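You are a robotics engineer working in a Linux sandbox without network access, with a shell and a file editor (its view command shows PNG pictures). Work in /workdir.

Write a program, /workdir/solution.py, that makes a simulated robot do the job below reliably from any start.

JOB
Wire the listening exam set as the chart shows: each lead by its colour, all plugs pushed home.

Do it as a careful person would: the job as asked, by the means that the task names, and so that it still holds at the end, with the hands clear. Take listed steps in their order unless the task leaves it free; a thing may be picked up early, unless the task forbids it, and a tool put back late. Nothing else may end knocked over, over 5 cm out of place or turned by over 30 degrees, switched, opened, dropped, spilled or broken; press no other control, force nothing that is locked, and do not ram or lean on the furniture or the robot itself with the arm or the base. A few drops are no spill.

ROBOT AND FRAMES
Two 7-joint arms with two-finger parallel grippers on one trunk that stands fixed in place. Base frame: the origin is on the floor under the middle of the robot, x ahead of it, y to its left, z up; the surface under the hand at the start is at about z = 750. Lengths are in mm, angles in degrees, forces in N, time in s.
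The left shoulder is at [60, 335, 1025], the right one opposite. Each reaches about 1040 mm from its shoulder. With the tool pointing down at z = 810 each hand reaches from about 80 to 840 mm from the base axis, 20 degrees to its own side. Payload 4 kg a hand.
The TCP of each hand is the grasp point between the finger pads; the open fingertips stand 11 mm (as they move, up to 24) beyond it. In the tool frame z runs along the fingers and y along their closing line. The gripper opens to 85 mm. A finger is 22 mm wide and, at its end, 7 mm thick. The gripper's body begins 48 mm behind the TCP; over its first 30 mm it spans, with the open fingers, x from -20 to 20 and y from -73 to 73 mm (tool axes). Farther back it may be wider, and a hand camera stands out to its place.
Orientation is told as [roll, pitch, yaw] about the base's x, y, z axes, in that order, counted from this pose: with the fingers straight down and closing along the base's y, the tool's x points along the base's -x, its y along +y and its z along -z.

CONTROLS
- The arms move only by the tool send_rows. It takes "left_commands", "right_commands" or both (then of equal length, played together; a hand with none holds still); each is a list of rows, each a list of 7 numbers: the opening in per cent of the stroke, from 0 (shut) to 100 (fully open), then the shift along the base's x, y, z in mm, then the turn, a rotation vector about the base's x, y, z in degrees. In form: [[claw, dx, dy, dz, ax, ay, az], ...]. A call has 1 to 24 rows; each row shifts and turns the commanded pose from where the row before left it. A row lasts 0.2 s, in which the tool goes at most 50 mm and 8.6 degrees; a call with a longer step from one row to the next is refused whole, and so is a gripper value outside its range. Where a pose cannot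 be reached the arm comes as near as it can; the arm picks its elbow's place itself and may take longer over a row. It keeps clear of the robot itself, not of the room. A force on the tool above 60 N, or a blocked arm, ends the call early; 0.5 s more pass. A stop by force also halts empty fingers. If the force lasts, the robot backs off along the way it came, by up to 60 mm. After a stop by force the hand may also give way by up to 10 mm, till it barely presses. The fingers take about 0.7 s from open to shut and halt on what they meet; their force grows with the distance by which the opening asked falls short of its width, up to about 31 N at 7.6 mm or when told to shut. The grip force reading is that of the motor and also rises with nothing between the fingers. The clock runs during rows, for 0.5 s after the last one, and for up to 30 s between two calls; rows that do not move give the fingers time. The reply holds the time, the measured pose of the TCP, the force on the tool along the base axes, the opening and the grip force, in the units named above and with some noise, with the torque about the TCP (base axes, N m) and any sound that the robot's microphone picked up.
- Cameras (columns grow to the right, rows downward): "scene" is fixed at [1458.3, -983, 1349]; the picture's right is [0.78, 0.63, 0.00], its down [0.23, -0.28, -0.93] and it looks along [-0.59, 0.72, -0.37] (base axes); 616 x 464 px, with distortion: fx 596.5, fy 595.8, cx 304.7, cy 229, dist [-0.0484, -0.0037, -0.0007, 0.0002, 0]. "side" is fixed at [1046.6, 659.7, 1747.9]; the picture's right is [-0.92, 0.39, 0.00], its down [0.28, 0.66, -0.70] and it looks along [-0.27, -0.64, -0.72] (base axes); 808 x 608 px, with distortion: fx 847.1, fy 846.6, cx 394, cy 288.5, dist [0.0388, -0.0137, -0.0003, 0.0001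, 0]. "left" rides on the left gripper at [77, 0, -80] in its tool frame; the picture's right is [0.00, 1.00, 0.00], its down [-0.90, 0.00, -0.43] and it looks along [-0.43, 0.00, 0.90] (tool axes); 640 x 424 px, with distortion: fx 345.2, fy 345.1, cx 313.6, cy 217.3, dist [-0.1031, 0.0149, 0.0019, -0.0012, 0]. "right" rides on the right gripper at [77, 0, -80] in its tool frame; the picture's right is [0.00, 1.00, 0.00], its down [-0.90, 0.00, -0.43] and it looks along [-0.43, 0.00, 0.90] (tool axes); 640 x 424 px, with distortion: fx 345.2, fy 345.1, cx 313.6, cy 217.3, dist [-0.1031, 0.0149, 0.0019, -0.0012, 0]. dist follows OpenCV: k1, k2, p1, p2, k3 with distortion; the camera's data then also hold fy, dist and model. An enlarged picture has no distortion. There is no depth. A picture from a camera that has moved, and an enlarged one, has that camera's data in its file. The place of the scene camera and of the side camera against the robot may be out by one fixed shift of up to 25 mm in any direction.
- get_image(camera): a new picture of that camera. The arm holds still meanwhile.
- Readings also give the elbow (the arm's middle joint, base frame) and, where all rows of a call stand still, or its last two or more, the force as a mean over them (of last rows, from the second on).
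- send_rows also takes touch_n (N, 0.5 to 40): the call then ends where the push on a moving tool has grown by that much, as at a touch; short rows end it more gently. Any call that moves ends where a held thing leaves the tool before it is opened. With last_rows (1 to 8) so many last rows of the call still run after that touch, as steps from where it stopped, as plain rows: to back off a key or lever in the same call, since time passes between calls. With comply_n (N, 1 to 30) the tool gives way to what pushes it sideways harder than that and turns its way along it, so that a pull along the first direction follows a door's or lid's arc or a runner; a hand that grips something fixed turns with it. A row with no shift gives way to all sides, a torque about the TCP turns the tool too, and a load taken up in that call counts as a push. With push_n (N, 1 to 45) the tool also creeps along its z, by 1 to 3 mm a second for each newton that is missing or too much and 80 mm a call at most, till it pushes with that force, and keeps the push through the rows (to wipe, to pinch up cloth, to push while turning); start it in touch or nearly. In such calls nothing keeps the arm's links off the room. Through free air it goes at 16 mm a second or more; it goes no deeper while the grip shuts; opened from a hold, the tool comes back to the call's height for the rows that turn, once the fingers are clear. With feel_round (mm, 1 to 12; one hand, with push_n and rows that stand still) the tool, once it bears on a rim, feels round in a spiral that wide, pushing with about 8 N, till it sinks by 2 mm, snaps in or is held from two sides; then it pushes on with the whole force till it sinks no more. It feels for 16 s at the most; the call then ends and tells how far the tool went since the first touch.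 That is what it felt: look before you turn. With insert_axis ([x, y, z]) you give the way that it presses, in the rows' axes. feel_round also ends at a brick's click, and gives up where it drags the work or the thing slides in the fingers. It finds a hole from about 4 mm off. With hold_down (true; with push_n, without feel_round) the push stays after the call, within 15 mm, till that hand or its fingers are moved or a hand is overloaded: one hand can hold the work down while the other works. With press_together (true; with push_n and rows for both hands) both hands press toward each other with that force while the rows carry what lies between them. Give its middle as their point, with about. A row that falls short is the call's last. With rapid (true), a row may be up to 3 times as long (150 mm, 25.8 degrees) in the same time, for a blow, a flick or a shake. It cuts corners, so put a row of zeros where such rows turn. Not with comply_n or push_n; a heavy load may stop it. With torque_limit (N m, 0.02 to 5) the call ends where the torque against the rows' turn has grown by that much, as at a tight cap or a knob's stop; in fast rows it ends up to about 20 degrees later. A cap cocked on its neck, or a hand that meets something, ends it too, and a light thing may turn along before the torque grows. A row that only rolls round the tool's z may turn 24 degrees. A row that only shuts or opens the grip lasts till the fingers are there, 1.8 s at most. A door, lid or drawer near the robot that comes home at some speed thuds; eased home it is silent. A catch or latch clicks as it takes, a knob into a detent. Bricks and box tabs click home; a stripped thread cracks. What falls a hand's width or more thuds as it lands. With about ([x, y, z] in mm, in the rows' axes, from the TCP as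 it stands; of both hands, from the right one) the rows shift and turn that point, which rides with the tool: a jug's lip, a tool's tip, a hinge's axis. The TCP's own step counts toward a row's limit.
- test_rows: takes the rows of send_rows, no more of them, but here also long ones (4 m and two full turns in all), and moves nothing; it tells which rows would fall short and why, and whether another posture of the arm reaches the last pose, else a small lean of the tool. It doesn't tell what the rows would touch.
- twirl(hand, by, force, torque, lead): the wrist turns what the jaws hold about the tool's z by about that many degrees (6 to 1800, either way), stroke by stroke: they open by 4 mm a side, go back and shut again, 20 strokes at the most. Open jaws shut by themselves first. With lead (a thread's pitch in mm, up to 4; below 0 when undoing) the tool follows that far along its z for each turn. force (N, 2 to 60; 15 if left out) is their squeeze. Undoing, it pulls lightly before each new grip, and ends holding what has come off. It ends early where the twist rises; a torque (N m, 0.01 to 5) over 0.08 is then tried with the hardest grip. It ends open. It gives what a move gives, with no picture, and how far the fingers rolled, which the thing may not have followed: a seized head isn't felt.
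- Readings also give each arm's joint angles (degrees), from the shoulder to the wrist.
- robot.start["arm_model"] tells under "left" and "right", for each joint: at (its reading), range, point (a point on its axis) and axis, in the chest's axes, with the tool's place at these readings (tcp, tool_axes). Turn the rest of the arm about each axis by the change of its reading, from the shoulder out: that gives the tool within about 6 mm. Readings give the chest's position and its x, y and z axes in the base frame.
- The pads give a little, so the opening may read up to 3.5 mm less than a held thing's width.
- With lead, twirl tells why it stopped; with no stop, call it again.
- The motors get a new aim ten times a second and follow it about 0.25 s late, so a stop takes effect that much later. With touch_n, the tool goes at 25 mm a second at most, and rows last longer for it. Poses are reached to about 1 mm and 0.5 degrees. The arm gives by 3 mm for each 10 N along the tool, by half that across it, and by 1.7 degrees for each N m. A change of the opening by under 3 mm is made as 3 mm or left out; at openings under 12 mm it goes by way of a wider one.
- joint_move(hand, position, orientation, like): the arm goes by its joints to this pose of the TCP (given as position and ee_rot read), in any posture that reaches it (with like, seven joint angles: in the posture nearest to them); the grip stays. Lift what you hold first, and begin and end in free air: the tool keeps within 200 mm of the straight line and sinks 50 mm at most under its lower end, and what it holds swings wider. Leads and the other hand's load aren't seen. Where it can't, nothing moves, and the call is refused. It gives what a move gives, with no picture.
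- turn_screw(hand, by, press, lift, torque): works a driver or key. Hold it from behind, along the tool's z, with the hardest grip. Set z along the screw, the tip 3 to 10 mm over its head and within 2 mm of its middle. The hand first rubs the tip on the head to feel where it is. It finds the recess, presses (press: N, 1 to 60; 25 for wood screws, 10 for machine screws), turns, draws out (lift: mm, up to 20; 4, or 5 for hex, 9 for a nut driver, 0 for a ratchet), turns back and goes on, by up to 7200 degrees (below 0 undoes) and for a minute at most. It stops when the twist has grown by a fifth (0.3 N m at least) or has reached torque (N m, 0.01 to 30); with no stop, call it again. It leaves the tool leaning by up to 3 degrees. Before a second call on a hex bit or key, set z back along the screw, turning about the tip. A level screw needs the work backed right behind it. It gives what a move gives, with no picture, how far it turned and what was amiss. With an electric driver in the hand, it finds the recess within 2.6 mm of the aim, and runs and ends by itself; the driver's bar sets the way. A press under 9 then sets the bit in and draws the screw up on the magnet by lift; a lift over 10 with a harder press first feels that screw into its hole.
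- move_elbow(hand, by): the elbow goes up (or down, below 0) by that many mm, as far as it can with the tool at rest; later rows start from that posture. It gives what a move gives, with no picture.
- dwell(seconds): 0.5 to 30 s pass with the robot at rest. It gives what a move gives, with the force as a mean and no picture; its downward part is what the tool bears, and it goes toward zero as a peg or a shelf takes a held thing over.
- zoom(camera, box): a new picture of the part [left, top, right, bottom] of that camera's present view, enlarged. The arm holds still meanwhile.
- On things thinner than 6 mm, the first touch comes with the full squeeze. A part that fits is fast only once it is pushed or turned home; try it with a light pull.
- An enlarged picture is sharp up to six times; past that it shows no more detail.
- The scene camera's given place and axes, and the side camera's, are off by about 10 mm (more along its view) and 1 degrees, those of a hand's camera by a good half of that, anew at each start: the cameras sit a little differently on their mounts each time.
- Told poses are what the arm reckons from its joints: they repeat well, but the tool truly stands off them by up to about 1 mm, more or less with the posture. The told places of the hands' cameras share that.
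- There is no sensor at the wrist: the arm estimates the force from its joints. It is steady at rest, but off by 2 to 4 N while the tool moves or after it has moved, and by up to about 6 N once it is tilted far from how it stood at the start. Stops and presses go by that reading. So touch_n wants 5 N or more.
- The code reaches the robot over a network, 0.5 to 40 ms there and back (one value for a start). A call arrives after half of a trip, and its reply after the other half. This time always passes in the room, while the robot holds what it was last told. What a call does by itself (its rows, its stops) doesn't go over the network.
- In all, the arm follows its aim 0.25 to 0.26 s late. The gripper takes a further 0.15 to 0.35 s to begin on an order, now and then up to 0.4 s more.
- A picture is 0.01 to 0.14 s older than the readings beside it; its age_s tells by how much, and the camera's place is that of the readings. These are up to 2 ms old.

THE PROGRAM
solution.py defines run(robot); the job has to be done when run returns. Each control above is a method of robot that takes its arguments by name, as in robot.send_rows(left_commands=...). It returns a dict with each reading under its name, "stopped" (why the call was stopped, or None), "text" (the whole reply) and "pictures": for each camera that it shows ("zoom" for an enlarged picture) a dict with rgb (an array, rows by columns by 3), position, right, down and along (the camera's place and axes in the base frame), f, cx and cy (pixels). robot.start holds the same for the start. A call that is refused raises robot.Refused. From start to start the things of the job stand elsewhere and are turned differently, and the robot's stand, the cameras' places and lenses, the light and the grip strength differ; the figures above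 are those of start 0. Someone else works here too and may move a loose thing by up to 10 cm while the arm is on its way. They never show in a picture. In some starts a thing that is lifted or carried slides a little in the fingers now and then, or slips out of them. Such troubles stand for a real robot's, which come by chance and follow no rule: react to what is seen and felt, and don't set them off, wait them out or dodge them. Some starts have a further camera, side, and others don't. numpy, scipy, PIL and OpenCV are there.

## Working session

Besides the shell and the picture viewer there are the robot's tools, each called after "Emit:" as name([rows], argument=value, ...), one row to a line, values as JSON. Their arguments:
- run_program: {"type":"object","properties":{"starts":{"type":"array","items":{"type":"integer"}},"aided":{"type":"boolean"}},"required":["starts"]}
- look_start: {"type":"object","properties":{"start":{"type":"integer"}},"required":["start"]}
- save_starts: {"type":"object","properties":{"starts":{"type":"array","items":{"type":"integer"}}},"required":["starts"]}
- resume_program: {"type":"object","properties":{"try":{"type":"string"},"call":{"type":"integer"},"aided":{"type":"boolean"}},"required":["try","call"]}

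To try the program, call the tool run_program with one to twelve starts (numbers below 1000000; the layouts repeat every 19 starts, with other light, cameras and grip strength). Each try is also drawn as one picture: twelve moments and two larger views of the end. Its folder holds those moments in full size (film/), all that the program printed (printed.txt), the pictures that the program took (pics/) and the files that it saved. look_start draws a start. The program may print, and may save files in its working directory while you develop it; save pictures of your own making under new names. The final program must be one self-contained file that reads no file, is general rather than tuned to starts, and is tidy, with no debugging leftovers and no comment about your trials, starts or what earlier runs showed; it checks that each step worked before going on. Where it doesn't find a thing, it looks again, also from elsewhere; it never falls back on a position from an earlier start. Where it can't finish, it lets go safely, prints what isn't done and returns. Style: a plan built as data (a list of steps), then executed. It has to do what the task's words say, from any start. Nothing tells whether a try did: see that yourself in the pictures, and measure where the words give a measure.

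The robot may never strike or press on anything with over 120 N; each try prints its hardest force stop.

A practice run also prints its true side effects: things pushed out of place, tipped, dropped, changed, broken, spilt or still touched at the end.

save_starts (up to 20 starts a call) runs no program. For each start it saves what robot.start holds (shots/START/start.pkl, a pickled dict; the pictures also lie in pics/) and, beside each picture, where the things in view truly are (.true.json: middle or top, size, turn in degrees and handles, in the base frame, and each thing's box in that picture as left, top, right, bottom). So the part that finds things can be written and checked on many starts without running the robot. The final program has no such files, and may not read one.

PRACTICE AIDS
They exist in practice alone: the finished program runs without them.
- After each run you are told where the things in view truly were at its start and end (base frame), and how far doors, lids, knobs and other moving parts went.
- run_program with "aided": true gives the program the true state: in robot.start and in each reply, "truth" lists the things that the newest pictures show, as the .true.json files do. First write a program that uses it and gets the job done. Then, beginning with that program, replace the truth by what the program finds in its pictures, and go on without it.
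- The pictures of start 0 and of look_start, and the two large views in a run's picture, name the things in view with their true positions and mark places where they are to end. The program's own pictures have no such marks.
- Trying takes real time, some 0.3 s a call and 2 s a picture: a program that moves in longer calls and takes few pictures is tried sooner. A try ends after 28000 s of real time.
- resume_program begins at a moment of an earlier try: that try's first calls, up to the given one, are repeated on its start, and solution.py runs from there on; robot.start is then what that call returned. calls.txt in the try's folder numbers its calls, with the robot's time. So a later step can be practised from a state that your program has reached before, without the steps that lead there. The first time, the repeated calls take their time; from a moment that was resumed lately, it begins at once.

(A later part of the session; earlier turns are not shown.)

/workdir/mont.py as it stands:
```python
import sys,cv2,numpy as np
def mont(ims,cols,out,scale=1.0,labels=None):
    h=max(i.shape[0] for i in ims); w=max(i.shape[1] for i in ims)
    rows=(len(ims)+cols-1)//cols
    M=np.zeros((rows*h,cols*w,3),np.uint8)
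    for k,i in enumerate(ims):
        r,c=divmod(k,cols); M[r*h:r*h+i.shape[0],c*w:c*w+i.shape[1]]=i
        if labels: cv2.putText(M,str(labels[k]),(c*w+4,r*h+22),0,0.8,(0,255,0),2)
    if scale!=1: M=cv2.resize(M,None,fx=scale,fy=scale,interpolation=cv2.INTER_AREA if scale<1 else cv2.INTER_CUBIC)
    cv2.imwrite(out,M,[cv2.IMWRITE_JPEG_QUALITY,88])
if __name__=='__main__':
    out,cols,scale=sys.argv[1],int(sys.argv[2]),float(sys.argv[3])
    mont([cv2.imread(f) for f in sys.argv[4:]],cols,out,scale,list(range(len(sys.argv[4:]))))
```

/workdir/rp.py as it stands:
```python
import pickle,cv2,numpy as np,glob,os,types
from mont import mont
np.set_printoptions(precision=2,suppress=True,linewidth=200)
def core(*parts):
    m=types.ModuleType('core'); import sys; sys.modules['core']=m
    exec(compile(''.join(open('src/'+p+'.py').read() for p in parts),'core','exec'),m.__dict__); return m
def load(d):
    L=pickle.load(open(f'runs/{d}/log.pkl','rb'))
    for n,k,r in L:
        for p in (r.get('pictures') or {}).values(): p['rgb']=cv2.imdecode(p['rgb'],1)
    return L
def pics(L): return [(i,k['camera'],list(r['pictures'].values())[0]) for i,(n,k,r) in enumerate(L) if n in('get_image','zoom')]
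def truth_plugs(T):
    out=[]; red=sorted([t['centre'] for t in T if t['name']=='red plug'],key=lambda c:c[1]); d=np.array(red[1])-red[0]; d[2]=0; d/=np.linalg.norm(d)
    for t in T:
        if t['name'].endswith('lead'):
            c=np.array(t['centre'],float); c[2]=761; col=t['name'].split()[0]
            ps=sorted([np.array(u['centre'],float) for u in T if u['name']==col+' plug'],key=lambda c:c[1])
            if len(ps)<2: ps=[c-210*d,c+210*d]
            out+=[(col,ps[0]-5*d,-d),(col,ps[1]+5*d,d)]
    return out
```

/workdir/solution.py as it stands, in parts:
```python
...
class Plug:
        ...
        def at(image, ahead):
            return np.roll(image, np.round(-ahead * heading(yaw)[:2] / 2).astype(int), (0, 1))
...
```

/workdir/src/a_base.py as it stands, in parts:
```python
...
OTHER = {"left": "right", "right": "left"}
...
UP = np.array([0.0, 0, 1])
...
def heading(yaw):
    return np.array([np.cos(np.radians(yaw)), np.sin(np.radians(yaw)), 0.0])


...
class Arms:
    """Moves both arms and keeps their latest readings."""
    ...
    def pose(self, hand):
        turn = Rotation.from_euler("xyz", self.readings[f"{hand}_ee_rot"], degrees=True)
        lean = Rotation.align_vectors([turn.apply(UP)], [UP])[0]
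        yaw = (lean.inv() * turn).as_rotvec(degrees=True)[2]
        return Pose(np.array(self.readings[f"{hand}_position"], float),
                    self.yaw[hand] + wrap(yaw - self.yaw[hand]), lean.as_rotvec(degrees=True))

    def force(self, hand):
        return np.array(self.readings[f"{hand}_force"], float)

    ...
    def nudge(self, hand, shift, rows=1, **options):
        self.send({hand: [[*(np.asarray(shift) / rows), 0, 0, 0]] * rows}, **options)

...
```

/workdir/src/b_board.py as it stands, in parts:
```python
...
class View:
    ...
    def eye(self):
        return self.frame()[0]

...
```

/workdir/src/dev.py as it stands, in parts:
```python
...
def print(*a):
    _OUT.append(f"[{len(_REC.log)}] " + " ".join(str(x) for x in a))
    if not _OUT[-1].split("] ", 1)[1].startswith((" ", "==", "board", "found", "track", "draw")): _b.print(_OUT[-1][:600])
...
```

```bash
cd /workdir && cat > e7.py <<'EOF'
from rp import *
from scipy.spatial.transform import Rotation as Rot
for s in (21,23,24):
    L=load(f'009_start{s}'); D={'left':[],'right':[]}
    for i,(n,k,r) in enumerate(L):
        if 'clock' in r: st=r
        if n in('get_image','zoom'):
            h=k['camera']; p=list(r['pictures'].values())[0]; R=Rot.from_euler('xyz',st[h+'_ee_rot'],degrees=True).as_matrix()*[-1,1,-1]
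            D[h].append((R,np.array(p['position'])-st[h+'_position'],np.array([p['right'],p['down'],p['along']])@R))
    for h,d in D.items():
        A=np.concatenate([np.c_[R,np.eye(3)[:,:2]] for R,_,_ in d]); b=np.concatenate([x for _,x,_ in d]); x=np.linalg.lstsq(A,b,rcond=None)[0]
        r=Rot.from_matrix([m for _,_,m in d]); dev=(r*r.mean().inv()).as_rotvec(degrees=True)
        print(s,h,x,'res',(A@x-b).std().round(2),'rot dev',dev.std(0))
L=load('009_start21')
for i in list(range(121,128))+[135,140,144,145]+list(range(158,163))+list(range(176,188)):
    n,k,r=L[i]
    if 'clock' in r: print(i,n,r['left_position'],r['left_force'],r['right_position'],r['right_force'],r['stopped'],[l for l in r['text'].split('\n') if not l.startswith(('left','right','clock','chest'))])
EOF
python e7.py | cut -c1-330
```

```text
21 left [ 76.95  -0.02 -79.16  -0.26  -0.68] res 0.16 rot dev [0.04 0.04 0.03]
21 right [ 76.96   0.04 -80.2    0.49   2.14] res 0.16 rot dev [0.04 0.04 0.03]
23 left [ 77.04  -0.06 -79.29   0.48   0.04] res 0.16 rot dev [0.03 0.08 0.05]
23 right [ 76.93  -0.02 -80.14  -1.75   0.03] res 0.17 rot dev [0.07 0.03 0.03]
24 left [ 76.95  -0.02 -79.32  -0.24   0.54] res 0.16 rot dev [0.03 0.03 0.03]
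24 right [ 76.93   0.04 -80.14   0.68  -1.63] res 0.17 rot dev [0.04 0.03 0.03]
121 send_rows [554.7, -274.0, 847.6] [-0.2, 0.7, 0.9] [630.3, -436.0, 802.5] [-0.1, -0.1, 2.1] None []
122 send_rows [554.5, -274.3, 842.1] [0.1, 0.9, 0.6] [631.0, -436.3, 802.1] [0.7, -1.3, -0.1] None []
123 send_rows [556.1, -274.3, 839.7] [-3.1, 3.0, 11.1] [630.5, -436.1, 802.4] [0.3, -1.1, 0.1] None []
124 send_rows [557.1, -274.9, 839.5] [-10.2, 9.9, 28.2] [630.4, -436.9, 803.1] [-0.3, -3.7, 0.4] None []
125 send_rows [557.3, -275.0, 839.5] [-10.7, 10.2, 28.2] [630.2, -436.9, 803.1] [1.5, -3.7, -0.3] None []
126 send_rows [557.3, -275.0, 839.5] [-10.2, 9.8, 27.5] [628.3, -437.2, 803.4] [2.9, -2.9, -0.6] None []
127 send_rows [557.3, -275.0, 839.5] [-10.1, 9.2, 27.0] [626.8, -437.3, 804.1] [3.3, -4.2, 0.4] None []
135 send_rows [557.9, -275.6, 839.7] [-10.0, 9.5, 27.5] [621.2, -438.3, 805.2] [20.3, -4.1, -6.1] None []
140 send_rows [558.0, -276.7, 839.5] [-8.7, 7.5, 26.3] [611.8, -439.4, 805.2] [22.8, -5.4, -4.2] None []
144 send_rows [558.0, -276.9, 839.6] [-8.1, 6.7, 25.9] [604.2, -439.5, 805.5] [23.2, -3.7, -6.0] None ['heard: snap']
145 send_rows [557.9, -276.9, 839.6] [-7.5, 6.7, 25.2] [607.3, -439.3, 803.2] [-1.0, -4.9, 1.7] None []
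158 send_rows [552.3, 59.0, 839.2] [-5.3, -0.8, 14.1] [631.4, -142.2, 803.0] [-1.0, 0.8, 0.1] None []
159 send_rows [552.5, 58.9, 839.1] [-16.8, 4.7, 37.3] [632.0, -142.0, 802.2] [0.0, 0.3, 0.4] None []
160 send_rows [552.5, 58.9, 839.1] [-16.6, 4.7, 37.0] [629.7, -142.0, 802.9] [0.5, 1.6, 0.3] None []
161 send_rows [552.6, 58.9, 839.1] [-18.5, 5.9, 37.6] [627.9, -142.0, 803.0] [1.0, -0.4, -0.6] None []
162 send_rows [552.6, 58.9, 839.1] [-17.9, 5.6, 36.3] [627.4, -142.1, 803.1] [3.9, -0.2, -0.5] None []
176 send_rows [553.1, 58.5, 839.2] [-18.7, 6.4, 38.3] [616.9, -141.3, 806.6] [30.0, 3.5, -6.4] None []
177 send_rows [553.1, 58.5, 839.2] [-16.2, 5.1, 36.7] [616.8, -141.3, 806.7] [29.7, 3.5, -4.7] None []
178 send_rows [553.1, 58.5, 839.2] [-16.4, 5.1, 36.9] [616.7, -141.3, 806.8] [30.2, 3.0, -5.2] None []
179 send_rows [553.1, 58.5, 839.2] [-17.8, 5.1, 37.3] [616.8, -141.3, 807.4] [29.6, 1.9, -4.2] None []
180 send_rows [553.2, 58.4, 839.2] [-18.0, 5.2, 37.3] [616.6, -141.1, 807.7] [30.8, 2.8, -5.8] None []
181 send_rows [553.2, 58.4, 839.2] [-19.1, 6.0, 37.4] [616.5, -141.1, 807.7] [31.3, 2.3, -5.3] None []
182 send_rows [553.2, 58.4, 839.2] [-19.3, 5.4, 37.2] [616.4, -141.1, 807.8] [31.8, 2.0, -6.8] None []
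183 send_rows [553.2, 58.4, 839.2] [-17.3, 4.6, 37.4] [616.3, -141.0, 807.9] [32.8, -0.1, -6.6] None []
184 send_rows [553.3, 58.3, 839.2] [-19.3, 4.9, 37.4] [616.1, -140.5, 807.8] [32.9, -0.2, -6.8] None []
185 send_rows [553.3, 58.3, 839.2] [-17.1, 3.5, 34.7] [616.6, -140.6, 808.3] [4.6, 1.3, -3.4] stopped in row 1 (right hand): the arm was blocked; the commanded pose is now the measured one ['stops so far: 1', 'stopped in row 1 (right hand): the arm was blocked; the commanded pose is now the measured one']
186 send_rows [553.3, 58.3, 839.2] [-16.7, 3.4, 36.5] [616.3, -140.6, 808.3] [7.9, 1.5, -3.5] None ['stops so far: 1']
187 send_rows [553.3, 58.3, 839.2] [-16.9, 3.6, 36.7] [616.2, -140.7, 808.4] [10.3, 1.8, -4.5] None ['stops so far: 1']
```

```bash
cd /workdir && cat > sp.py <<'EOF'
import sys
from rp import *
ims=[];lab=[]
for a in sys.argv[3:]:
    d,ii=a.split(':'); L=load(d)
    for i in map(int,ii.split(',')):
        while L[i][0] not in('get_image','zoom'): i-=1
        ims.append(list(L[i][2]['pictures'].values())[0]['rgb'][...,::-1]); lab.append(f'{d[9:]} {i} {L[i][1]["camera"]}')
mont(ims,int(sys.argv[1]),'view/a.jpg',float(sys.argv[2]),lab)
EOF
python sp.py 3 1 009_start21:257,266,267,271 009_start24:70,73
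```

```text
(no output)
```

View /workdir/view/a.jpg

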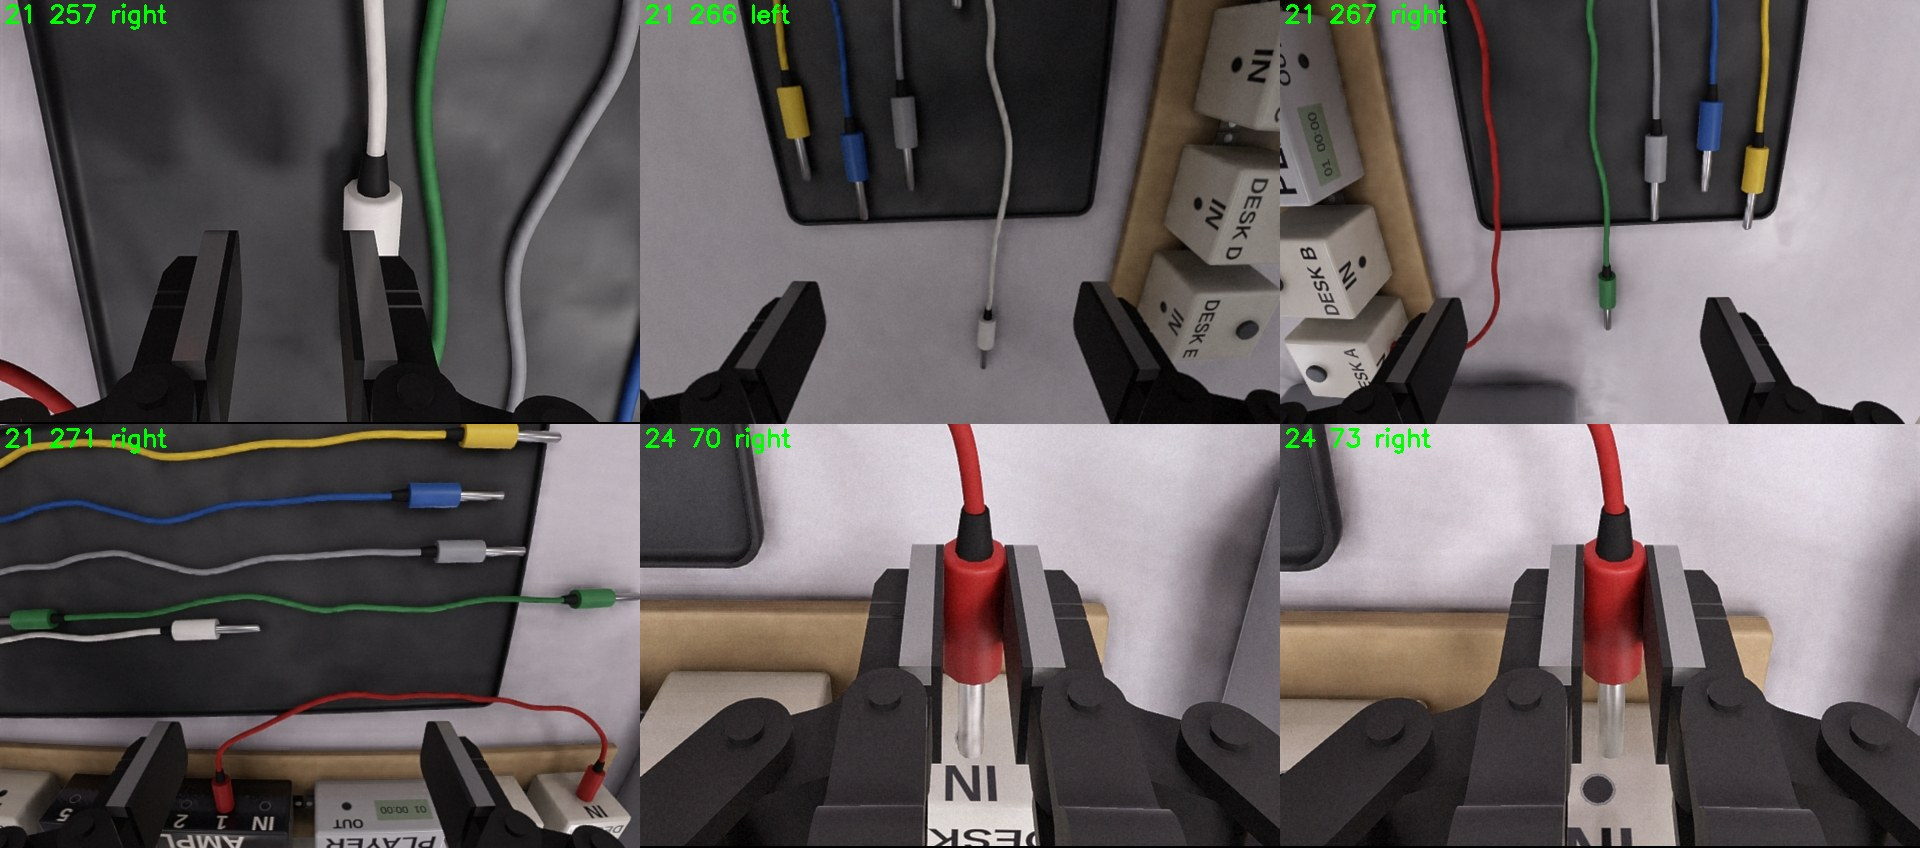

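```bash
cd /workdir && python - <<'EOF'
from rp import *
L=load('009_start23')
for i,(n,k,r) in enumerate(L):
    if k.get('hold_down'): print(i+1,L[i+1][2]['right_position'],L[i+1][2]['left_position'],end=' | ')
EOF
sed -n '146,149p' runs/009_start23/calls.txt
cat > src/x_push.py <<'EOF'
def run(robot):
    a=Arms(robot); h='right' if a.pose('right').at[2]<820 else 'left'; a.claw={h:11,OTHER[h]:0}
    out=heading(a.pose(h).yaw+180); side=np.cross(UP,out); p0=a.pose(h).at; f0=a.force(h); T=[]
    def show():
        d=a.pose(h).at-p0; f=a.force(h)-f0
        T.append(f"{d@out:.1f},{d@side:.1f},{d[2]:.1f}:{f@out:.0f},{f@side:.0f},{f[2]:.0f}")
    for i in range(30):
        d=a.pose(h).at-p0; f=a.force(h)-f0
        a.nudge(h,-(2 if f@out<24 else 0)*out-1.0*(d-(d@out)*out)); show()
        if a.snaps or a.readings['stopped']: break
    print(a.snaps,a.pose(h).lean,' '.join(T))
EOF
cat src/a_base.py src/x_push.py > solution.py
```

```text
122 [676.2, -450.3, 802.4] [612.6, -280.5, 837.9] | 147 [681.4, -148.9, 802.9] [614.8, 49.1, 838.8] | 192 [677.9, -149.1, 802.3] [613.7, 49.0, 838.9] | 237 [676.5, -149.9, 801.9] [613.9, 50.2, 838.9] | 354 [679.6, -20.9, 802.3] [616.6, 209.5, 838.8] | 384 [611.4, 50.4, 839.2] [686.3, 207.2, 803.2] | 429 [611.4, 50.6, 839.1] [680.3, 207.4, 802.6] | 548 [669.3, -243.8, 802.1] [601.6, -84.3, 838.9] | 577 [670.6, -177.8, 802.3] [602.3, -19.3, 839.0] | 622 [674.0, -179.5, 802.0] [601.5, -19.1, 838.9] | 667 [667.7, -179.5, 803.9] [602.2, -19.6, 838.8] | 712 [663.5, -181.3, 802.6] [601.9, -19.5, 839.0] | 822 [665.4, -53.0, 802.2] [597.5, 129.9, 838.8] | 867 [662.4, -52.7, 802.3] [598.3, 129.6, 838.8] | 912 [661.8, -53.3, 803.5] [596.3, 130.2, 838.7] | 955 [594.4, -29.3, 839.1] [668.6, 126.3, 803.3] | 1000 [594.1, -28.3, 839.1] [665.2, 126.3, 803.3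] | 146 162.4 s send_rows
147 164.3 s send_rows
148 165.0 s send_rows
149 165.7 s send_rows
```

```bash
cd /workdir && ls && wc -l src/*.py && cat mk.sh && cat src/a_base.py
```

```text
cal008.pkl
cam.py
e1.py
e2.py
e3.py
e4.py
e5.py
e6.py
e7.py
lib0.py
lib1.py
mk.sh
mont.py
pics
rp.py
runs
shots
showlog.py
solution.py
sp.py
src
start0
t1.py
t2.py
t3.py
view
  201 src/a_base.py
  179 src/b_board.py
  153 src/c_plug.py
  406 src/d_job.py
   29 src/dev.py
   11 src/x_push.py
   21 src/x_survey.py
 1000 total
cd /workdir/src && cat a_base.py b_board.py c_plug.py d_job.py dev.py > ../solution.py && cd .. && python -c "import solution" && wc -l solution.py
"""Wires the listening exam set as its chart shows.

The hand cameras are calibrated on the row of sockets. Each lead is then carried by its two
plugs, each plug is set into its socket by eye, and is pushed home from behind while the other
hand holds the board down. Lengths are in mm, angles in degrees, forces in N.
"""
from dataclasses import dataclass, field, replace

import cv2
import numpy as np
from scipy.optimize import least_squares
from scipy.spatial.transform import Rotation

# The chart: the colour of each lead and the two sockets that it joins.
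CHART = {
    "grey": ("PLAYER OUT", "AMPLIFIER IN"),
    "red": ("AMPLIFIER 1", "DESK A"),
    "yellow": ("AMPLIFIER 2", "DESK B"),
    "green": ("AMPLIFIER 3", "DESK C"),
    "blue": ("AMPLIFIER 4", "DESK D"),
    "white": ("AMPLIFIER 5", "DESK E"),
}

# The make of the set. Places along its board count from the board's middle.
SOCKETS = {
    "DESK A": -330, "DESK B": -250, "PLAYER OUT": -125, "AMPLIFIER IN": -60,
    "AMPLIFIER 1": -28, "AMPLIFIER 2": 4, "AMPLIFIER 3": 36, "AMPLIFIER 4": 68,
    "AMPLIFIER 5": 100, "DESK C": 170, "DESK D": 250, "DESK E": 330,
}
BOX_TOPS = [(-330, -330), (-250, -250), (-175, -120), (-62, 102), (170, 170), (250, 250), (330, 330)]
TABLE = 750.0
SOCKET_HEIGHT = TABLE + 41
BOX_HEIGHT = TABLE + 66
LYING_HEIGHT = TABLE + 11
PIN, BARREL, BOOT, CABLE = 30.0, 30.0, 10.0, 360.0
PIN_RADIUS, BARREL_RADIUS = 3.0, 6.9

# The robot.
HANDS = ("left", "right")
OTHER = {"left": "right", "right": "left"}
SIDE = {"left": 1, "right": -1}
SHOULDER = {"left": np.array([60.0, 335, 1025]), "right": np.array([60.0, -335, 1025])}
WRIST_TO_TCP, WRIST_REACH, FINGERTIP = 309.5, 729.0, 24.0
ELBOW_UP = [10, 40, 0, 65, 0, 75, -10]
UP = np.array([0.0, 0, 1])


class Trouble(Exception):
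    """A step did not work out."""


def heading(yaw):
    return np.array([np.cos(np.radians(yaw)), np.sin(np.radians(yaw)), 0.0])


def bearing(vector):
    return np.degrees(np.arctan2(vector[1], vector[0]))


def wrap(angle):
    return (angle + 180) % 360 - 180


def unit(vectors):
    return vectors / np.linalg.norm(vectors, axis=-1, keepdims=True)


def length(vector):
    return float(np.linalg.norm(vector))


# ---------------------------------------------------------------------------------- the arms

@dataclass
class Pose:
    """A pose of the TCP: turned by yaw about the upright, then leant by a rotation vector."""
    at: np.ndarray
    yaw: float
    lean: np.ndarray = field(default_factory=lambda: np.zeros(3))

    @property
    def turn(self):
        return Rotation.from_rotvec(self.lean, degrees=True) * Rotation.from_euler("z", self.yaw, degrees=True)

    @property
    def axes(self):
        return self.turn.as_matrix() * [-1, 1, -1]

    def shifted(self, shift):
        return replace(self, at=self.at + shift)

    def backed(self, distance):
        return self.shifted(-distance * self.axes[:, 2])

    def toward(self, other, share):
        return Pose(self.at + (other.at - self.at) * share, self.yaw + (other.yaw - self.yaw) * share,
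                    self.lean + (other.lean - self.lean) * share)

    def stretch(self, hand):
        return length(self.backed(WRIST_TO_TCP).at - SHOULDER[hand])


def pose_over(hand, point, yaw, depth=0.0, pitch=0.0):
    """The pose with the point that deep beyond the TCP, rolled about the heading just enough to be in reach."""
    tilt = Rotation.from_rotvec(pitch * heading(yaw + 90), degrees=True)
    poses = []
    for roll in sorted(np.arange(-35, 35.5, 0.5), key=abs):
        lean = (Rotation.from_rotvec(roll * heading(yaw), degrees=True) * tilt).as_rotvec(degrees=True)
        poses.append(Pose(np.array(point, float), yaw, lean).backed(depth))
        if poses[-1].stretch(hand) <= WRIST_REACH:
            return poses[-1]
    raise Trouble(f"the {hand} hand cannot reach {np.round(point)}")


class Arms:
    """Moves both arms and keeps their latest readings."""

    def __init__(self, robot):
        self.robot = robot
        self.readings = robot.start
        self.claw = {hand: 100 for hand in HANDS}
        self.yaw = {hand: 180.0 for hand in HANDS}
        self.camera_error = {hand: np.zeros(6) for hand in HANDS}
        self.snaps = 0
        self.settled = False

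    def note(self, reply):
        self.readings, self.settled = reply, False
        self.snaps += "snap" in reply["text"]

    def pose(self, hand):
        turn = Rotation.from_euler("xyz", self.readings[f"{hand}_ee_rot"], degrees=True)
        lean = Rotation.align_vectors([turn.apply(UP)], [UP])[0]
        yaw = (lean.inv() * turn).as_rotvec(degrees=True)[2]
        return Pose(np.array(self.readings[f"{hand}_position"], float),
                    self.yaw[hand] + wrap(yaw - self.yaw[hand]), lean.as_rotvec(degrees=True))

    def force(self, hand):
        return np.array(self.readings[f"{hand}_force"], float)

    def width(self, hand):
        return self.readings[f"{hand}_gripper_width"]

    def send(self, rows, **options):
        commands = {f"{hand}_commands": [[float(x) for x in (self.claw[hand], *row)] for row in rows[hand]]
                    for hand in rows}
        self.note(self.robot.send_rows(**commands, **options))

    def nudge(self, hand, shift, rows=1, **options):
        self.send({hand: [[*(np.asarray(shift) / rows), 0, 0, 0]] * rows}, **options)

    def grip(self, **claws):
        self.claw.update(claws)
        self.send({hand: [[0] * 6] for hand in claws})

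    def travel(self, goals, step):
        starts = {hand: self.pose(hand) for hand in goals}
        count = int(np.ceil(max(
            max(length(goals[hand].at - start.at) / step, 0.5,
                (abs(goals[hand].yaw - start.yaw) + length(goals[hand].lean - start.lean)) / 8)
            for hand, start in starts.items())))
        ways = {hand: [starts[hand].toward(goals[hand], i / count) for i in range(count + 1)] for hand in goals}
        for first in range(0, count, 24):
            legs = {hand: way[first:first + 25] for hand, way in ways.items()}
            self.send({hand: [[*(b.at - a.at), *(b.turn * a.turn.inv()).as_rotvec(degrees=True)]
                              for a, b in zip(leg, leg[1:])] for hand, leg in legs.items()})
            self.yaw.update({hand: (leg[0].yaw + leg[-1].yaw) / 2 for hand, leg in legs.items()})
            self.yaw.update({hand: self.pose(hand).yaw for hand in goals})
            if self.readings["stopped"]:
                raise Trouble(f"a move was stopped: {self.readings['stopped']}")

    def miss(self, hand, goal):
        pose = self.pose(hand)
        return max(length(pose.at - goal.at), np.degrees((pose.turn * goal.turn.inv()).magnitude()))

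    def move(self, step=40, within=3.0, **goals):
        """Moves straight to the goals and checks that the hands got there."""
        for _ in range(3):
            self.travel(goals, step)
            if all(self.miss(hand, goal) <= within for hand, goal in goals.items()):
                return
        if any(self.miss(hand, goal) > within + 3 for hand, goal in goals.items()):
            raise Trouble("a hand fell short of its goal")

    def unwind(self, hand, goal):
        """Goes by the joints to a pose in free air, ending with the elbow up and the wrist in mid range."""
        orientation = goal.turn.as_euler("xyz", degrees=True)
        self.note(self.robot.joint_move(hand=hand, position=goal.at.tolist(),
                                        orientation=orientation.tolist(), like=ELBOW_UP))
        self.yaw[hand] = goal.yaw

    def settle(self):
        if not self.settled:
            self.note(self.robot.dwell(seconds=0.5))
            self.settled = True

    def look(self, hand, box=None):
        self.settle()
        reply = self.robot.zoom(camera=hand, box=box) if box else self.robot.get_image(camera=hand)
        return View(hand, reply["pictures"]["zoom" if box else hand], self.camera_error)
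```

```bash
cd /workdir && cat src/d_job.py
```

```text
# -------------------------------------------------------------------------------------- the job

GRIP_POINT, GRIP_DEPTH = -21.0, 19.0     # on the plug from its barrel's front; beyond the TCP
STAND_OFF, SEATED = 10.0, 16.0           # the pin's tip before the socket; inside it
CLAW_WIDE, CLAW_PLUG, CLAW_BOOT = 100, 25, 11
TRAVEL_HEIGHT = BOX_HEIGHT + 45
HANDS_APART = 160.0
HOVER_BOX, HELD_BOX = [150, 150, 490, 375], [150, 199, 490, 424]
# Views for the calibration: place along the board, out from it and above it, and turn of the hand.
SURVEY = [(230, 100, 75, 0), (130, 70, 60, -45), (200, 75, 100, -80), (250, 60, 60, 45),
          (150, 70, 100, 75), (110, 60, 110, 0)]
# Where to look for plugs that are not where they were: place along the board and out from it.
SEARCH = [(230, 150), (110, 150), (340, 110), (170, 70), (60, 70), (170, 220)]
# Where the pin is tried, aside of and above the aim, after it has met the box.
RETRIES = [(0, 0), (0, 2), (0, -2), (0, 4), (0, -4)]


def dbg(*a):
    print(*[np.round(x, 1) if isinstance(x, (float, np.ndarray)) else x for x in a])


class Job:
    """What is known of the set, and the steps that wire it."""

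    def __init__(self, robot):
        self.arms = Arms(robot)
        self.board = None
        self.lying = {colour: [] for colour in CHART}
        self.held = {}
        self.seated, self.home = set(), set()

    def along(self, point):
        return (point - self.board.middle) @ self.board.side

    def out(self, point):
        return (point - self.board.middle) @ self.board.out

    # Getting about

    def facing(self, hand, along, out, up, turn=0.0):
        return pose_over(hand, self.board.point(along, out, up), self.board.yaw + 180 + turn)

    def raised(self, hand, pose):
        if pose.at[2] >= TRAVEL_HEIGHT:
            return pose
        return pose_over(hand, np.append(pose.at[:2], TRAVEL_HEIGHT), pose.yaw)

    def hop(self, **goals):
        """Goes up, over everything on the table, and down to the goals."""
        low = [hand for hand in goals if self.arms.pose(hand).at[2] < TRAVEL_HEIGHT - 10]
        if low:
            self.arms.move(within=10, **{hand: self.arms.pose(hand).backed(25) for hand in low})
            self.arms.move(within=10, **{hand: self.raised(hand, self.arms.pose(hand)) for hand in low})
        self.arms.move(within=5, **{hand: self.raised(hand, goal) for hand, goal in goals.items()})
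        if any(goal.at[2] < TRAVEL_HEIGHT for goal in goals.values()):
            self.arms.move(step=20, **goals)

    def aside(self, hand, *points):
        """A pose where this hand leaves the other one room to work at these points."""
        along = max(SIDE[hand] * self.along(point) for point in points) + 290
        return self.facing(hand, SIDE[hand] * max(along, 200), 40, 110)

    # Finding things

    def unfold(self):
        arms = self.arms
        arms.yaw = {hand: 0.0 for hand in HANDS}
        arms.move(within=30, **{hand: arms.pose(hand).shifted((TABLE + 360 - arms.pose(hand).at[2]) * UP)
                                for hand in HANDS})
        for hand in ("right", "left"):
            arms.unwind(hand, Pose(np.array([600, SIDE[hand] * 300, TABLE + 310]), 180))

    def find_board(self):
        views = []
        for ahead, aside, height in ((720, 200, 170), (660, 300, 200), (760, 130, 150), (600, 200, 250)):
            self.arms.move(**{hand: pose_over(hand, [ahead, SIDE[hand] * aside, TABLE + height], 180) for hand in HANDS})
            views += [self.arms.look(hand) for hand in HANDS]
            self.board = search_board(views)
            if self.board:
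                return views
        raise Trouble("the row of sockets was not found")

    def calibrate_cameras(self):
        views = self.find_board()
        for along, out, up, turn in SURVEY:
            self.arms.move(**{hand: self.facing(hand, SIDE[hand] * along, out, up, SIDE[hand] * turn) for hand in HANDS})
            views += [self.arms.look(hand) for hand in HANDS]
        boards = [calibrate([view for view in views if view.hand == hand], self.board) for hand in HANDS]
        self.board = Board(np.mean([board.middle for board in boards], 0), np.mean([board.yaw for board in boards]))
        dbg("board", self.board.middle, self.board.yaw, boards[0].middle - boards[1].middle, self.arms.camera_error)

    def check_board(self, names):
        """Looks whether the board has shifted, from before these free sockets."""
        places = [SOCKETS[name] for name in names]
        middle, half = np.mean(places), max(np.ptp(places) / 2, 95)
        self.arms.claw = {hand: CLAW_WIDE for hand in HANDS}
        self.hop(**{hand: self.facing(hand, middle + SIDE[hand] * half, 45, 75) for hand in HANDS})
        views = [self.arms.look(hand) for hand in HANDS]
        board, seen = track_board(views, self.board, set(SOCKETS) - self.seated, 10)
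        dbg("track", board.middle, round(board.yaw, 2), len(seen), set(names) - seen)
        if not seen & set(names):
            raise Trouble("the sockets are not where they were")
        self.board = board

    def is_plugged(self, view, plug):
        return any(length(view.at_height(plug.point(-15), SOCKET_HEIGHT) - self.board.point(SOCKETS[name], 18)) < 16
                   for name in self.seated)

    def loose_plugs(self, views, colour):
        return distinct([plug for view in views for plug in spot_plugs(view, colour) if not self.is_plugged(view, plug)])

    def search_plugs(self, wanted):
        """Looks over the table till it has seen as many loose plugs of each colour as are wanted."""
        found = {colour: [] for colour in wanted}
        self.arms.claw = {hand: CLAW_WIDE for hand in HANDS}
        for along, out in SEARCH:
            turn = 90 if along > 140 else 0
            self.hop(**{hand: self.facing(hand, SIDE[hand] * max(along, 90) + 15, out, 105, -SIDE[hand] * turn) for hand in HANDS})
            views = [self.arms.look(hand) for hand in HANDS]
            for colour, count in wanted.items():
                if len(found[colour]) < count:
                    found[colour] = distinct(found[colour] + self.loose_plugs(views, colour))[:count]
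            if all(len(found[colour]) == count for colour, count in wanted.items()):
                break
        self.lying.update(found)
        dbg("found", {c: [(*np.round(p.front).astype(int).tolist(), round(p.yaw), round(p.score, 2)) for p in f] for c, f in found.items()})

    def find_leads(self):
        self.search_plugs({colour: 2 for colour in CHART})

    # Taking plugs

    def grasp_pose(self, hand, plug):
        point = plug.point(GRIP_POINT)
        outward = bearing(point - SHOULDER[hand])
        yaw = outward + np.clip((plug.yaw - outward) % 360, 10, 350)
        roll = np.radians(length(pose_over(hand, point, yaw, GRIP_DEPTH).lean))
        shallow = np.clip(FINGERTIP - (BARREL_RADIUS + 1 - 16 * np.sin(roll)), GRIP_DEPTH, FINGERTIP - 2)
        return pose_over(hand, point, yaw, shallow)

    def holds(self, hand):
        return 11.5 < self.arms.width(hand) < 15.5

    def pick(self, colour, plugs, also=None):
        """Grips a lying plug with each hand named, after a close look at it."""
        arms = self.arms
        self.lying[colour] = []
        arms.claw.update({hand: CLAW_PLUG for hand in plugs})
        self.hop(**{hand: self.grasp_pose(hand, plug).backed(22) for hand, plug in plugs.items()}, **(also or {}))
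        for hand in plugs:
            view = arms.look(hand, HOVER_BOX)
            plug = fit_plug(view, plugs[hand], along=4, across=3)
            dbg(" hover", hand, plug.front - plugs[hand].front, plug.front[2], plug.rise, round(plug.score, 2))
            if plug.score < PLUG_SEEN or not looks_right(view, plug, colour):
                raise Trouble(f"a {colour} plug is not where it was")
            plugs[hand] = plug
        arms.move(step=7, **{hand: self.grasp_pose(hand, plug) for hand, plug in plugs.items()})
        arms.grip(**{hand: 0 for hand in plugs})
        arms.settle()
        for hand, plug in plugs.items():
            pose = arms.pose(hand)
            front = (plug.front - pose.at) @ pose.axes * [1, 0, 1]
            self.held[hand] = Plug(front, unit(plug.axis @ pose.axes * [1, 0, 1]))
            self.see_held(hand, arms.look(hand, HELD_BOX))
        if not all(self.holds(hand) for hand in plugs):
            raise Trouble(f"a {colour} plug is not well in the fingers")

    def held_plug(self, hand, pose=None):
        pose, plug = pose or self.arms.pose(hand), self.held[hand]
        return Plug(pose.at + pose.axes @ plug.front, pose.axes @ plug.axis)

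    def see_held(self, hand, view):
        """Measures how the plug sits in the fingers; it may have slid."""
        pose = self.arms.pose(hand)
        plug = fit_plug(view, self.held_plug(hand), 1.5, 1.2, 1.2, 1, 2, -pose.axes[:, 2])
        if plug.score < 0.55:
            wide = fit_plug(view, self.held_plug(hand), 5, 1.2, 3, 1, 10, -pose.axes[:, 2])
            plug = wide if wide.score > plug.score + 0.03 else plug
        self.held[hand] = Plug((plug.front - pose.at) @ pose.axes, plug.axis @ pose.axes, plug.score)
        dbg(" held", hand, self.held[hand].front, self.held[hand].axis[1:] * 57.3, round(plug.score, 2), self.arms.width(hand))

    def let_go(self, *hands):
        self.arms.grip(**{hand: CLAW_PLUG for hand in hands})
        self.arms.settle()
        for hand in hands:
            self.held.pop(hand, None)

    def in_loop(self, colour, point):
        """Whether this lead, once it is plugged in, would lie over or around that point."""
        places = [SOCKETS[name] for name in CHART[colour]]
        bulge = 0.42 * np.sqrt((CABLE - 10) ** 2 - np.ptp(places) ** 2)
        along = (self.along(point) - np.mean(places)) / (np.ptp(places) / 2 + 25)
        return abs(along) < 1 and self.out(point) < BARREL + BOOT + 14 + bulge * np.sqrt(1 - along ** 2)

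    def make_room(self, colour, later):
        """Draws each later lead lengthwise out of the place where this one will come to lie."""
        for other in later:
            plugs = self.lying[other]
            covered = [plug for plug in plugs if self.in_loop(colour, plug.point(GRIP_POINT))]
            if len(plugs) == 2 and len(covered) == 1:
                stuck, free = plugs if plugs[0] is covered[0] else plugs[::-1]
                way = unit((free.front - stuck.front) * [1, 1, 0])
                distance = next(d for d in range(30, 900, 10)
                                if not any(self.in_loop(colour, stuck.point(ahead) + d * way) for ahead in (-40, -20, 0, 15)))
                self.draw_lead(other, stuck, free, way * distance)

    def draw_lead(self, colour, trailing, leading, shift):
        arms = self.arms
        hand = "left" if shift @ self.board.side > 0 else "right"
        dbg("draw", colour, hand, shift)
        self.pick(colour, {hand: leading}, {OTHER[hand]: self.aside(OTHER[hand], leading.front)})
        start = self.held_plug(hand)
        for move in (8 * UP, 8 * UP + shift, shift - 1.5 * UP):
            end = replace(start, front=start.front + move)
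            arms.move(step=15, **{hand: self.grasp_pose(hand, end)})
        self.let_go(hand)
        self.lying[colour] = [end, replace(trailing, front=trailing.front + shift)]

    # Plugging in

    def aim_pose(self, hand, tip):
        """The pose that holds the plug level, facing the boxes, with its tip at that point."""
        held = self.held[hand]
        droop = np.degrees(np.arcsin(held.axis[2]))
        pose = pose_over(hand, tip + (PIN - held.front[0]) * self.board.out, self.board.yaw + 180,
                         held.front[2], -droop if abs(droop) > 2.5 else 0)
        return pose.shifted(tip - self.held_plug(hand, pose).point(PIN))

    def waiting_pose(self, hand, along):
        return self.aim_pose(hand, self.board.point(along, 34, 34))

    def carry(self, sockets):
        """Lifts the held plugs and brings them before their sockets, the second hand keeping its distance."""
        arms, plugs = self.arms, {hand: self.held_plug(hand) for hand in sockets}
        middle = np.mean([plug.front for plug in plugs.values()], 0)
        arms.move(step=10, **{hand: arms.pose(hand).backed(15) for hand in sockets})
        arms.move(step=15, within=5, **{
            hand: pose_over(hand, plug.point(GRIP_POINT) + 0.07 * (middle - plug.front) + 70 * UP, arms.pose(hand).yaw, GRIP_DEPTH)
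            for hand, plug in plugs.items()})
        places = {hand: SOCKETS[name] for hand, name in sockets.items()}
        if len(places) == 2:
            places["left"] = max(places["left"], places["right"] + 200)
        arms.move(step=20, **{hand: self.waiting_pose(hand, along) for hand, along in places.items()})

    def seat(self, hand, name):
        """Sets the held plug about half way into its socket and lets go of it."""
        arms, board = self.arms, self.board
        if not self.holds(hand):
            raise Trouble("a plug has slipped out of the fingers")
        arms.move(step=20, **{hand: self.waiting_pose(hand, SOCKETS[name])})
        self.see_held(hand, arms.look(hand, HELD_BOX))
        for aside, above in RETRIES:
            arms.move(step=12, **{hand: self.aim_pose(hand, self.board.point(SOCKETS[name], STAND_OFF))})
            view = arms.look(hand, HELD_BOX)
            if not self.holds(hand):
                raise Trouble("a plug has slipped out of the fingers")
            self.see_held(hand, view)
            sighted = sight_socket(view, self.board, name, 6)
            socket = self.board.socket(name) if sighted is None else view.at_height(sighted, board.middle[2])
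            dbg(" socket", name, sighted is not None, socket - self.board.socket(name))
            if self.slide_in(hand, socket + aside * board.side + above * UP):
                self.let_go(hand)
                self.seated.add(name)
                self.see_plugged(hand, name, PIN - SEATED)
                return
        raise Trouble(f"the plug would not enter {name}")

    def slide_in(self, hand, socket):
        """Feeds the pin into the socket in short steps, and backs out if it meets the box instead."""
        arms, out = self.arms, self.board.out
        arms.move(step=5, within=1.0, **{hand: self.aim_pose(hand, socket + 5 * out)})
        idle, trace = None, []
        for _ in range(22):
            error = socket - self.held_plug(hand).point(PIN)
            depth = error @ out
            steer = 0.6 * (error - depth * out) if depth < 0 else 0
            arms.nudge(hand, steer - 2.2 * out)
            idle = arms.force(hand) @ out if idle is None else idle
            push, depth = arms.force(hand) @ out - idle, (socket - self.held_plug(hand).point(PIN)) @ out
            trace.append(f"{depth:.0f}:{push:.0f}")
            if depth >= SEATED or push > (9 if depth < 4 else 18 if depth < 12 else 12) or not self.holds(hand):
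                break
        dbg(" slide", *trace)
        if depth >= 12:
            return True
        arms.nudge(hand, (max(depth, 0) + 14) * out, rows=3)
        return False

    def see_plugged(self, hand, name, gap):
        """The plug that sits in this socket, as the hand's camera shows it."""
        view = self.arms.look(hand, HOVER_BOX if self.arms.pose(hand).at[2] > SOCKET_HEIGHT + 30 else HELD_BOX)
        plug = fit_plug(view, Plug(self.board.point(SOCKETS[name], gap), -self.board.out), 4, 2, 1.5, 3, 3)
        dbg(" plugged", name, plug.front - self.board.socket(name), wrap(plug.yaw - 180), plug.rise, round(plug.score, 2))
        if plug.score < 0.4:
            self.seated.discard(name)
            raise Trouble(f"the plug did not stay in {name}")
        return plug

    def brace_place(self, hand, along):
        places = [np.clip(along + SIDE[hand] * HANDS_APART, *top) for top in BOX_TOPS]
        return min((place for place in places if (place - along) * SIDE[hand] > HANDS_APART - 6),
                   key=lambda place: abs(place - along))

    def push_home(self, name):
        """Pushes a seated plug home by the shoulder of its barrel while the other hand holds the board down."""
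        arms, board, along = self.arms, self.board, SOCKETS[name]
        hand = "left" if name in ("DESK C", "DESK D", "DESK E") else "right"
        helper, out = OTHER[hand], self.board.out
        top = board.point(self.brace_place(helper, along), -16, BOX_HEIGHT - SOCKET_HEIGHT)
        brace = pose_over(helper, top + 8 * UP, board.yaw + 180, FINGERTIP)
        arms.claw.update({hand: CLAW_PLUG, helper: CLAW_PLUG})
        self.hop(**{helper: self.raised(helper, brace), hand: pose_over(hand, board.point(along, 45, 25), board.yaw + 180, GRIP_DEPTH)})
        plug = self.see_plugged(hand, name, PIN - SEATED)
        arms.claw[helper] = 0
        behind = np.append(plug.point(-BARREL - 15)[:2], board.middle[2])
        arms.move(step=10, **{helper: brace, hand: pose_over(hand, behind, board.yaw + 180, 12)})
        arms.nudge(helper, -5 * UP)
        arms.nudge(helper, np.zeros(3), rows=2, push_n=40, hold_down=True, insert_axis=(0.2 * out - UP).tolist())
        arms.grip(**{hand: CLAW_BOOT})
        snaps, trace = arms.snaps, []
        for _ in range(30 if arms.width(hand) < 11.5 else 0):
            arms.nudge(hand, -2 * out)
            trace.append(f"{self.out(arms.pose(hand).at) - 41:.0f}:{arms.force(hand) @ out:.0f}")
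            if arms.snaps > snaps or arms.force(hand) @ out > 48 or self.out(arms.pose(hand).at) < 30:
                break
        dbg(" push", name, arms.snaps - snaps, arms.width(hand), *trace)
        arms.nudge(hand, 18 * out, rows=3)
        arms.grip(**{hand: CLAW_PLUG})
        arms.nudge(helper, 40 * UP, rows=2)
        if arms.snaps > snaps:
            self.home.add(name)
        self.see_plugged(hand, name, 0)
        if name not in self.home:
            raise Trouble(f"the plug in {name} did not snap home")

    def wire(self, colour):
        """Brings whatever is still missing of this lead into its sockets and pushes it home."""
        names = sorted(CHART[colour], key=SOCKETS.get)
        empty = [name for name in names if name not in self.seated]
        if empty:
            self.check_board(empty)
            if len(self.lying[colour]) < len(empty):
                self.search_plugs({colour: len(empty)})
            plugs = sorted(self.lying[colour], key=lambda plug: self.along(plug.front))
            if len(plugs) == 2:
                hands, also = ["right", "left"], None
            elif plugs:
                hands = ["left" if self.along(plugs[0].front) + SOCKETS[empty[0]] > 200 else "right"]
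                also = {OTHER[hands[0]]: self.aside(OTHER[hands[0]], plugs[0].front, self.board.socket(empty[0]))}
            else:
                raise Trouble(f"no loose {colour} plug was found")
            self.pick(colour, dict(zip(hands, plugs)), also)
            self.carry(dict(zip(hands, empty)))
            for hand, name in zip(hands, empty):
                self.seat(hand, name)
                if self.held:
                    self.hop(**{hand: self.facing(hand, min(SOCKETS[name], SOCKETS[empty[1]] - 190), 40, 75)})
        for name in names:
            if name not in self.home:
                self.push_home(name)

    def put_down(self):
        """Lowers and frees whatever is held."""
        for hand in list(self.held):
            if self.holds(hand):
                plug = self.held_plug(hand)
                place = self.board.point(self.along(plug.front), max(self.out(plug.point(GRIP_POINT)), 100), LYING_HEIGHT + 3 - SOCKET_HEIGHT)
                self.arms.move(step=15, within=10, **{hand: pose_over(hand, place, self.arms.pose(hand).yaw, GRIP_DEPTH)})
            self.let_go(hand)

    def withdraw(self):
        self.put_down()
        self.hop(**{hand: self.facing(hand, SIDE[hand] * 250, 60, 150) for hand in HANDS})


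def make_plan(job):
    """The leads nearest to the board come first, so that none has to be drawn from under another."""
    order = sorted(CHART, key=lambda colour: np.mean([job.out(plug.front) for plug in job.lying[colour]] or [np.inf]))
    plan = []
    for index, colour in enumerate(order):
        plan.append((f"make room for the {colour} lead", job.make_room, (colour, order[index + 1:]), 1))
        plan.append((f"plug in the {colour} lead", job.wire, (colour,), 4))
    return plan


def execute(job, plan):
    for title, step, arguments, tries in plan:
        for _ in range(tries):
            try:
                dbg("==", title, len(_REC.log), job.arms.readings["clock"])
                step(*arguments)
                break
            except (Trouble, job.arms.robot.Refused) as trouble:
                print(f"{title}: {trouble}")
                job.put_down()


def run(robot):
    job = Job(robot)
    execute(job, [("unfold the arms", job.unfold, (), 2),
                  ("find the board", job.calibrate_cameras, (), 2),
                  ("find the leads", job.find_leads, (), 2)])
    execute(job, make_plan(job))
    execute(job, [("withdraw", job.withdraw, (), 2)])
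    print("not done:", set(SOCKETS) - job.home)
```

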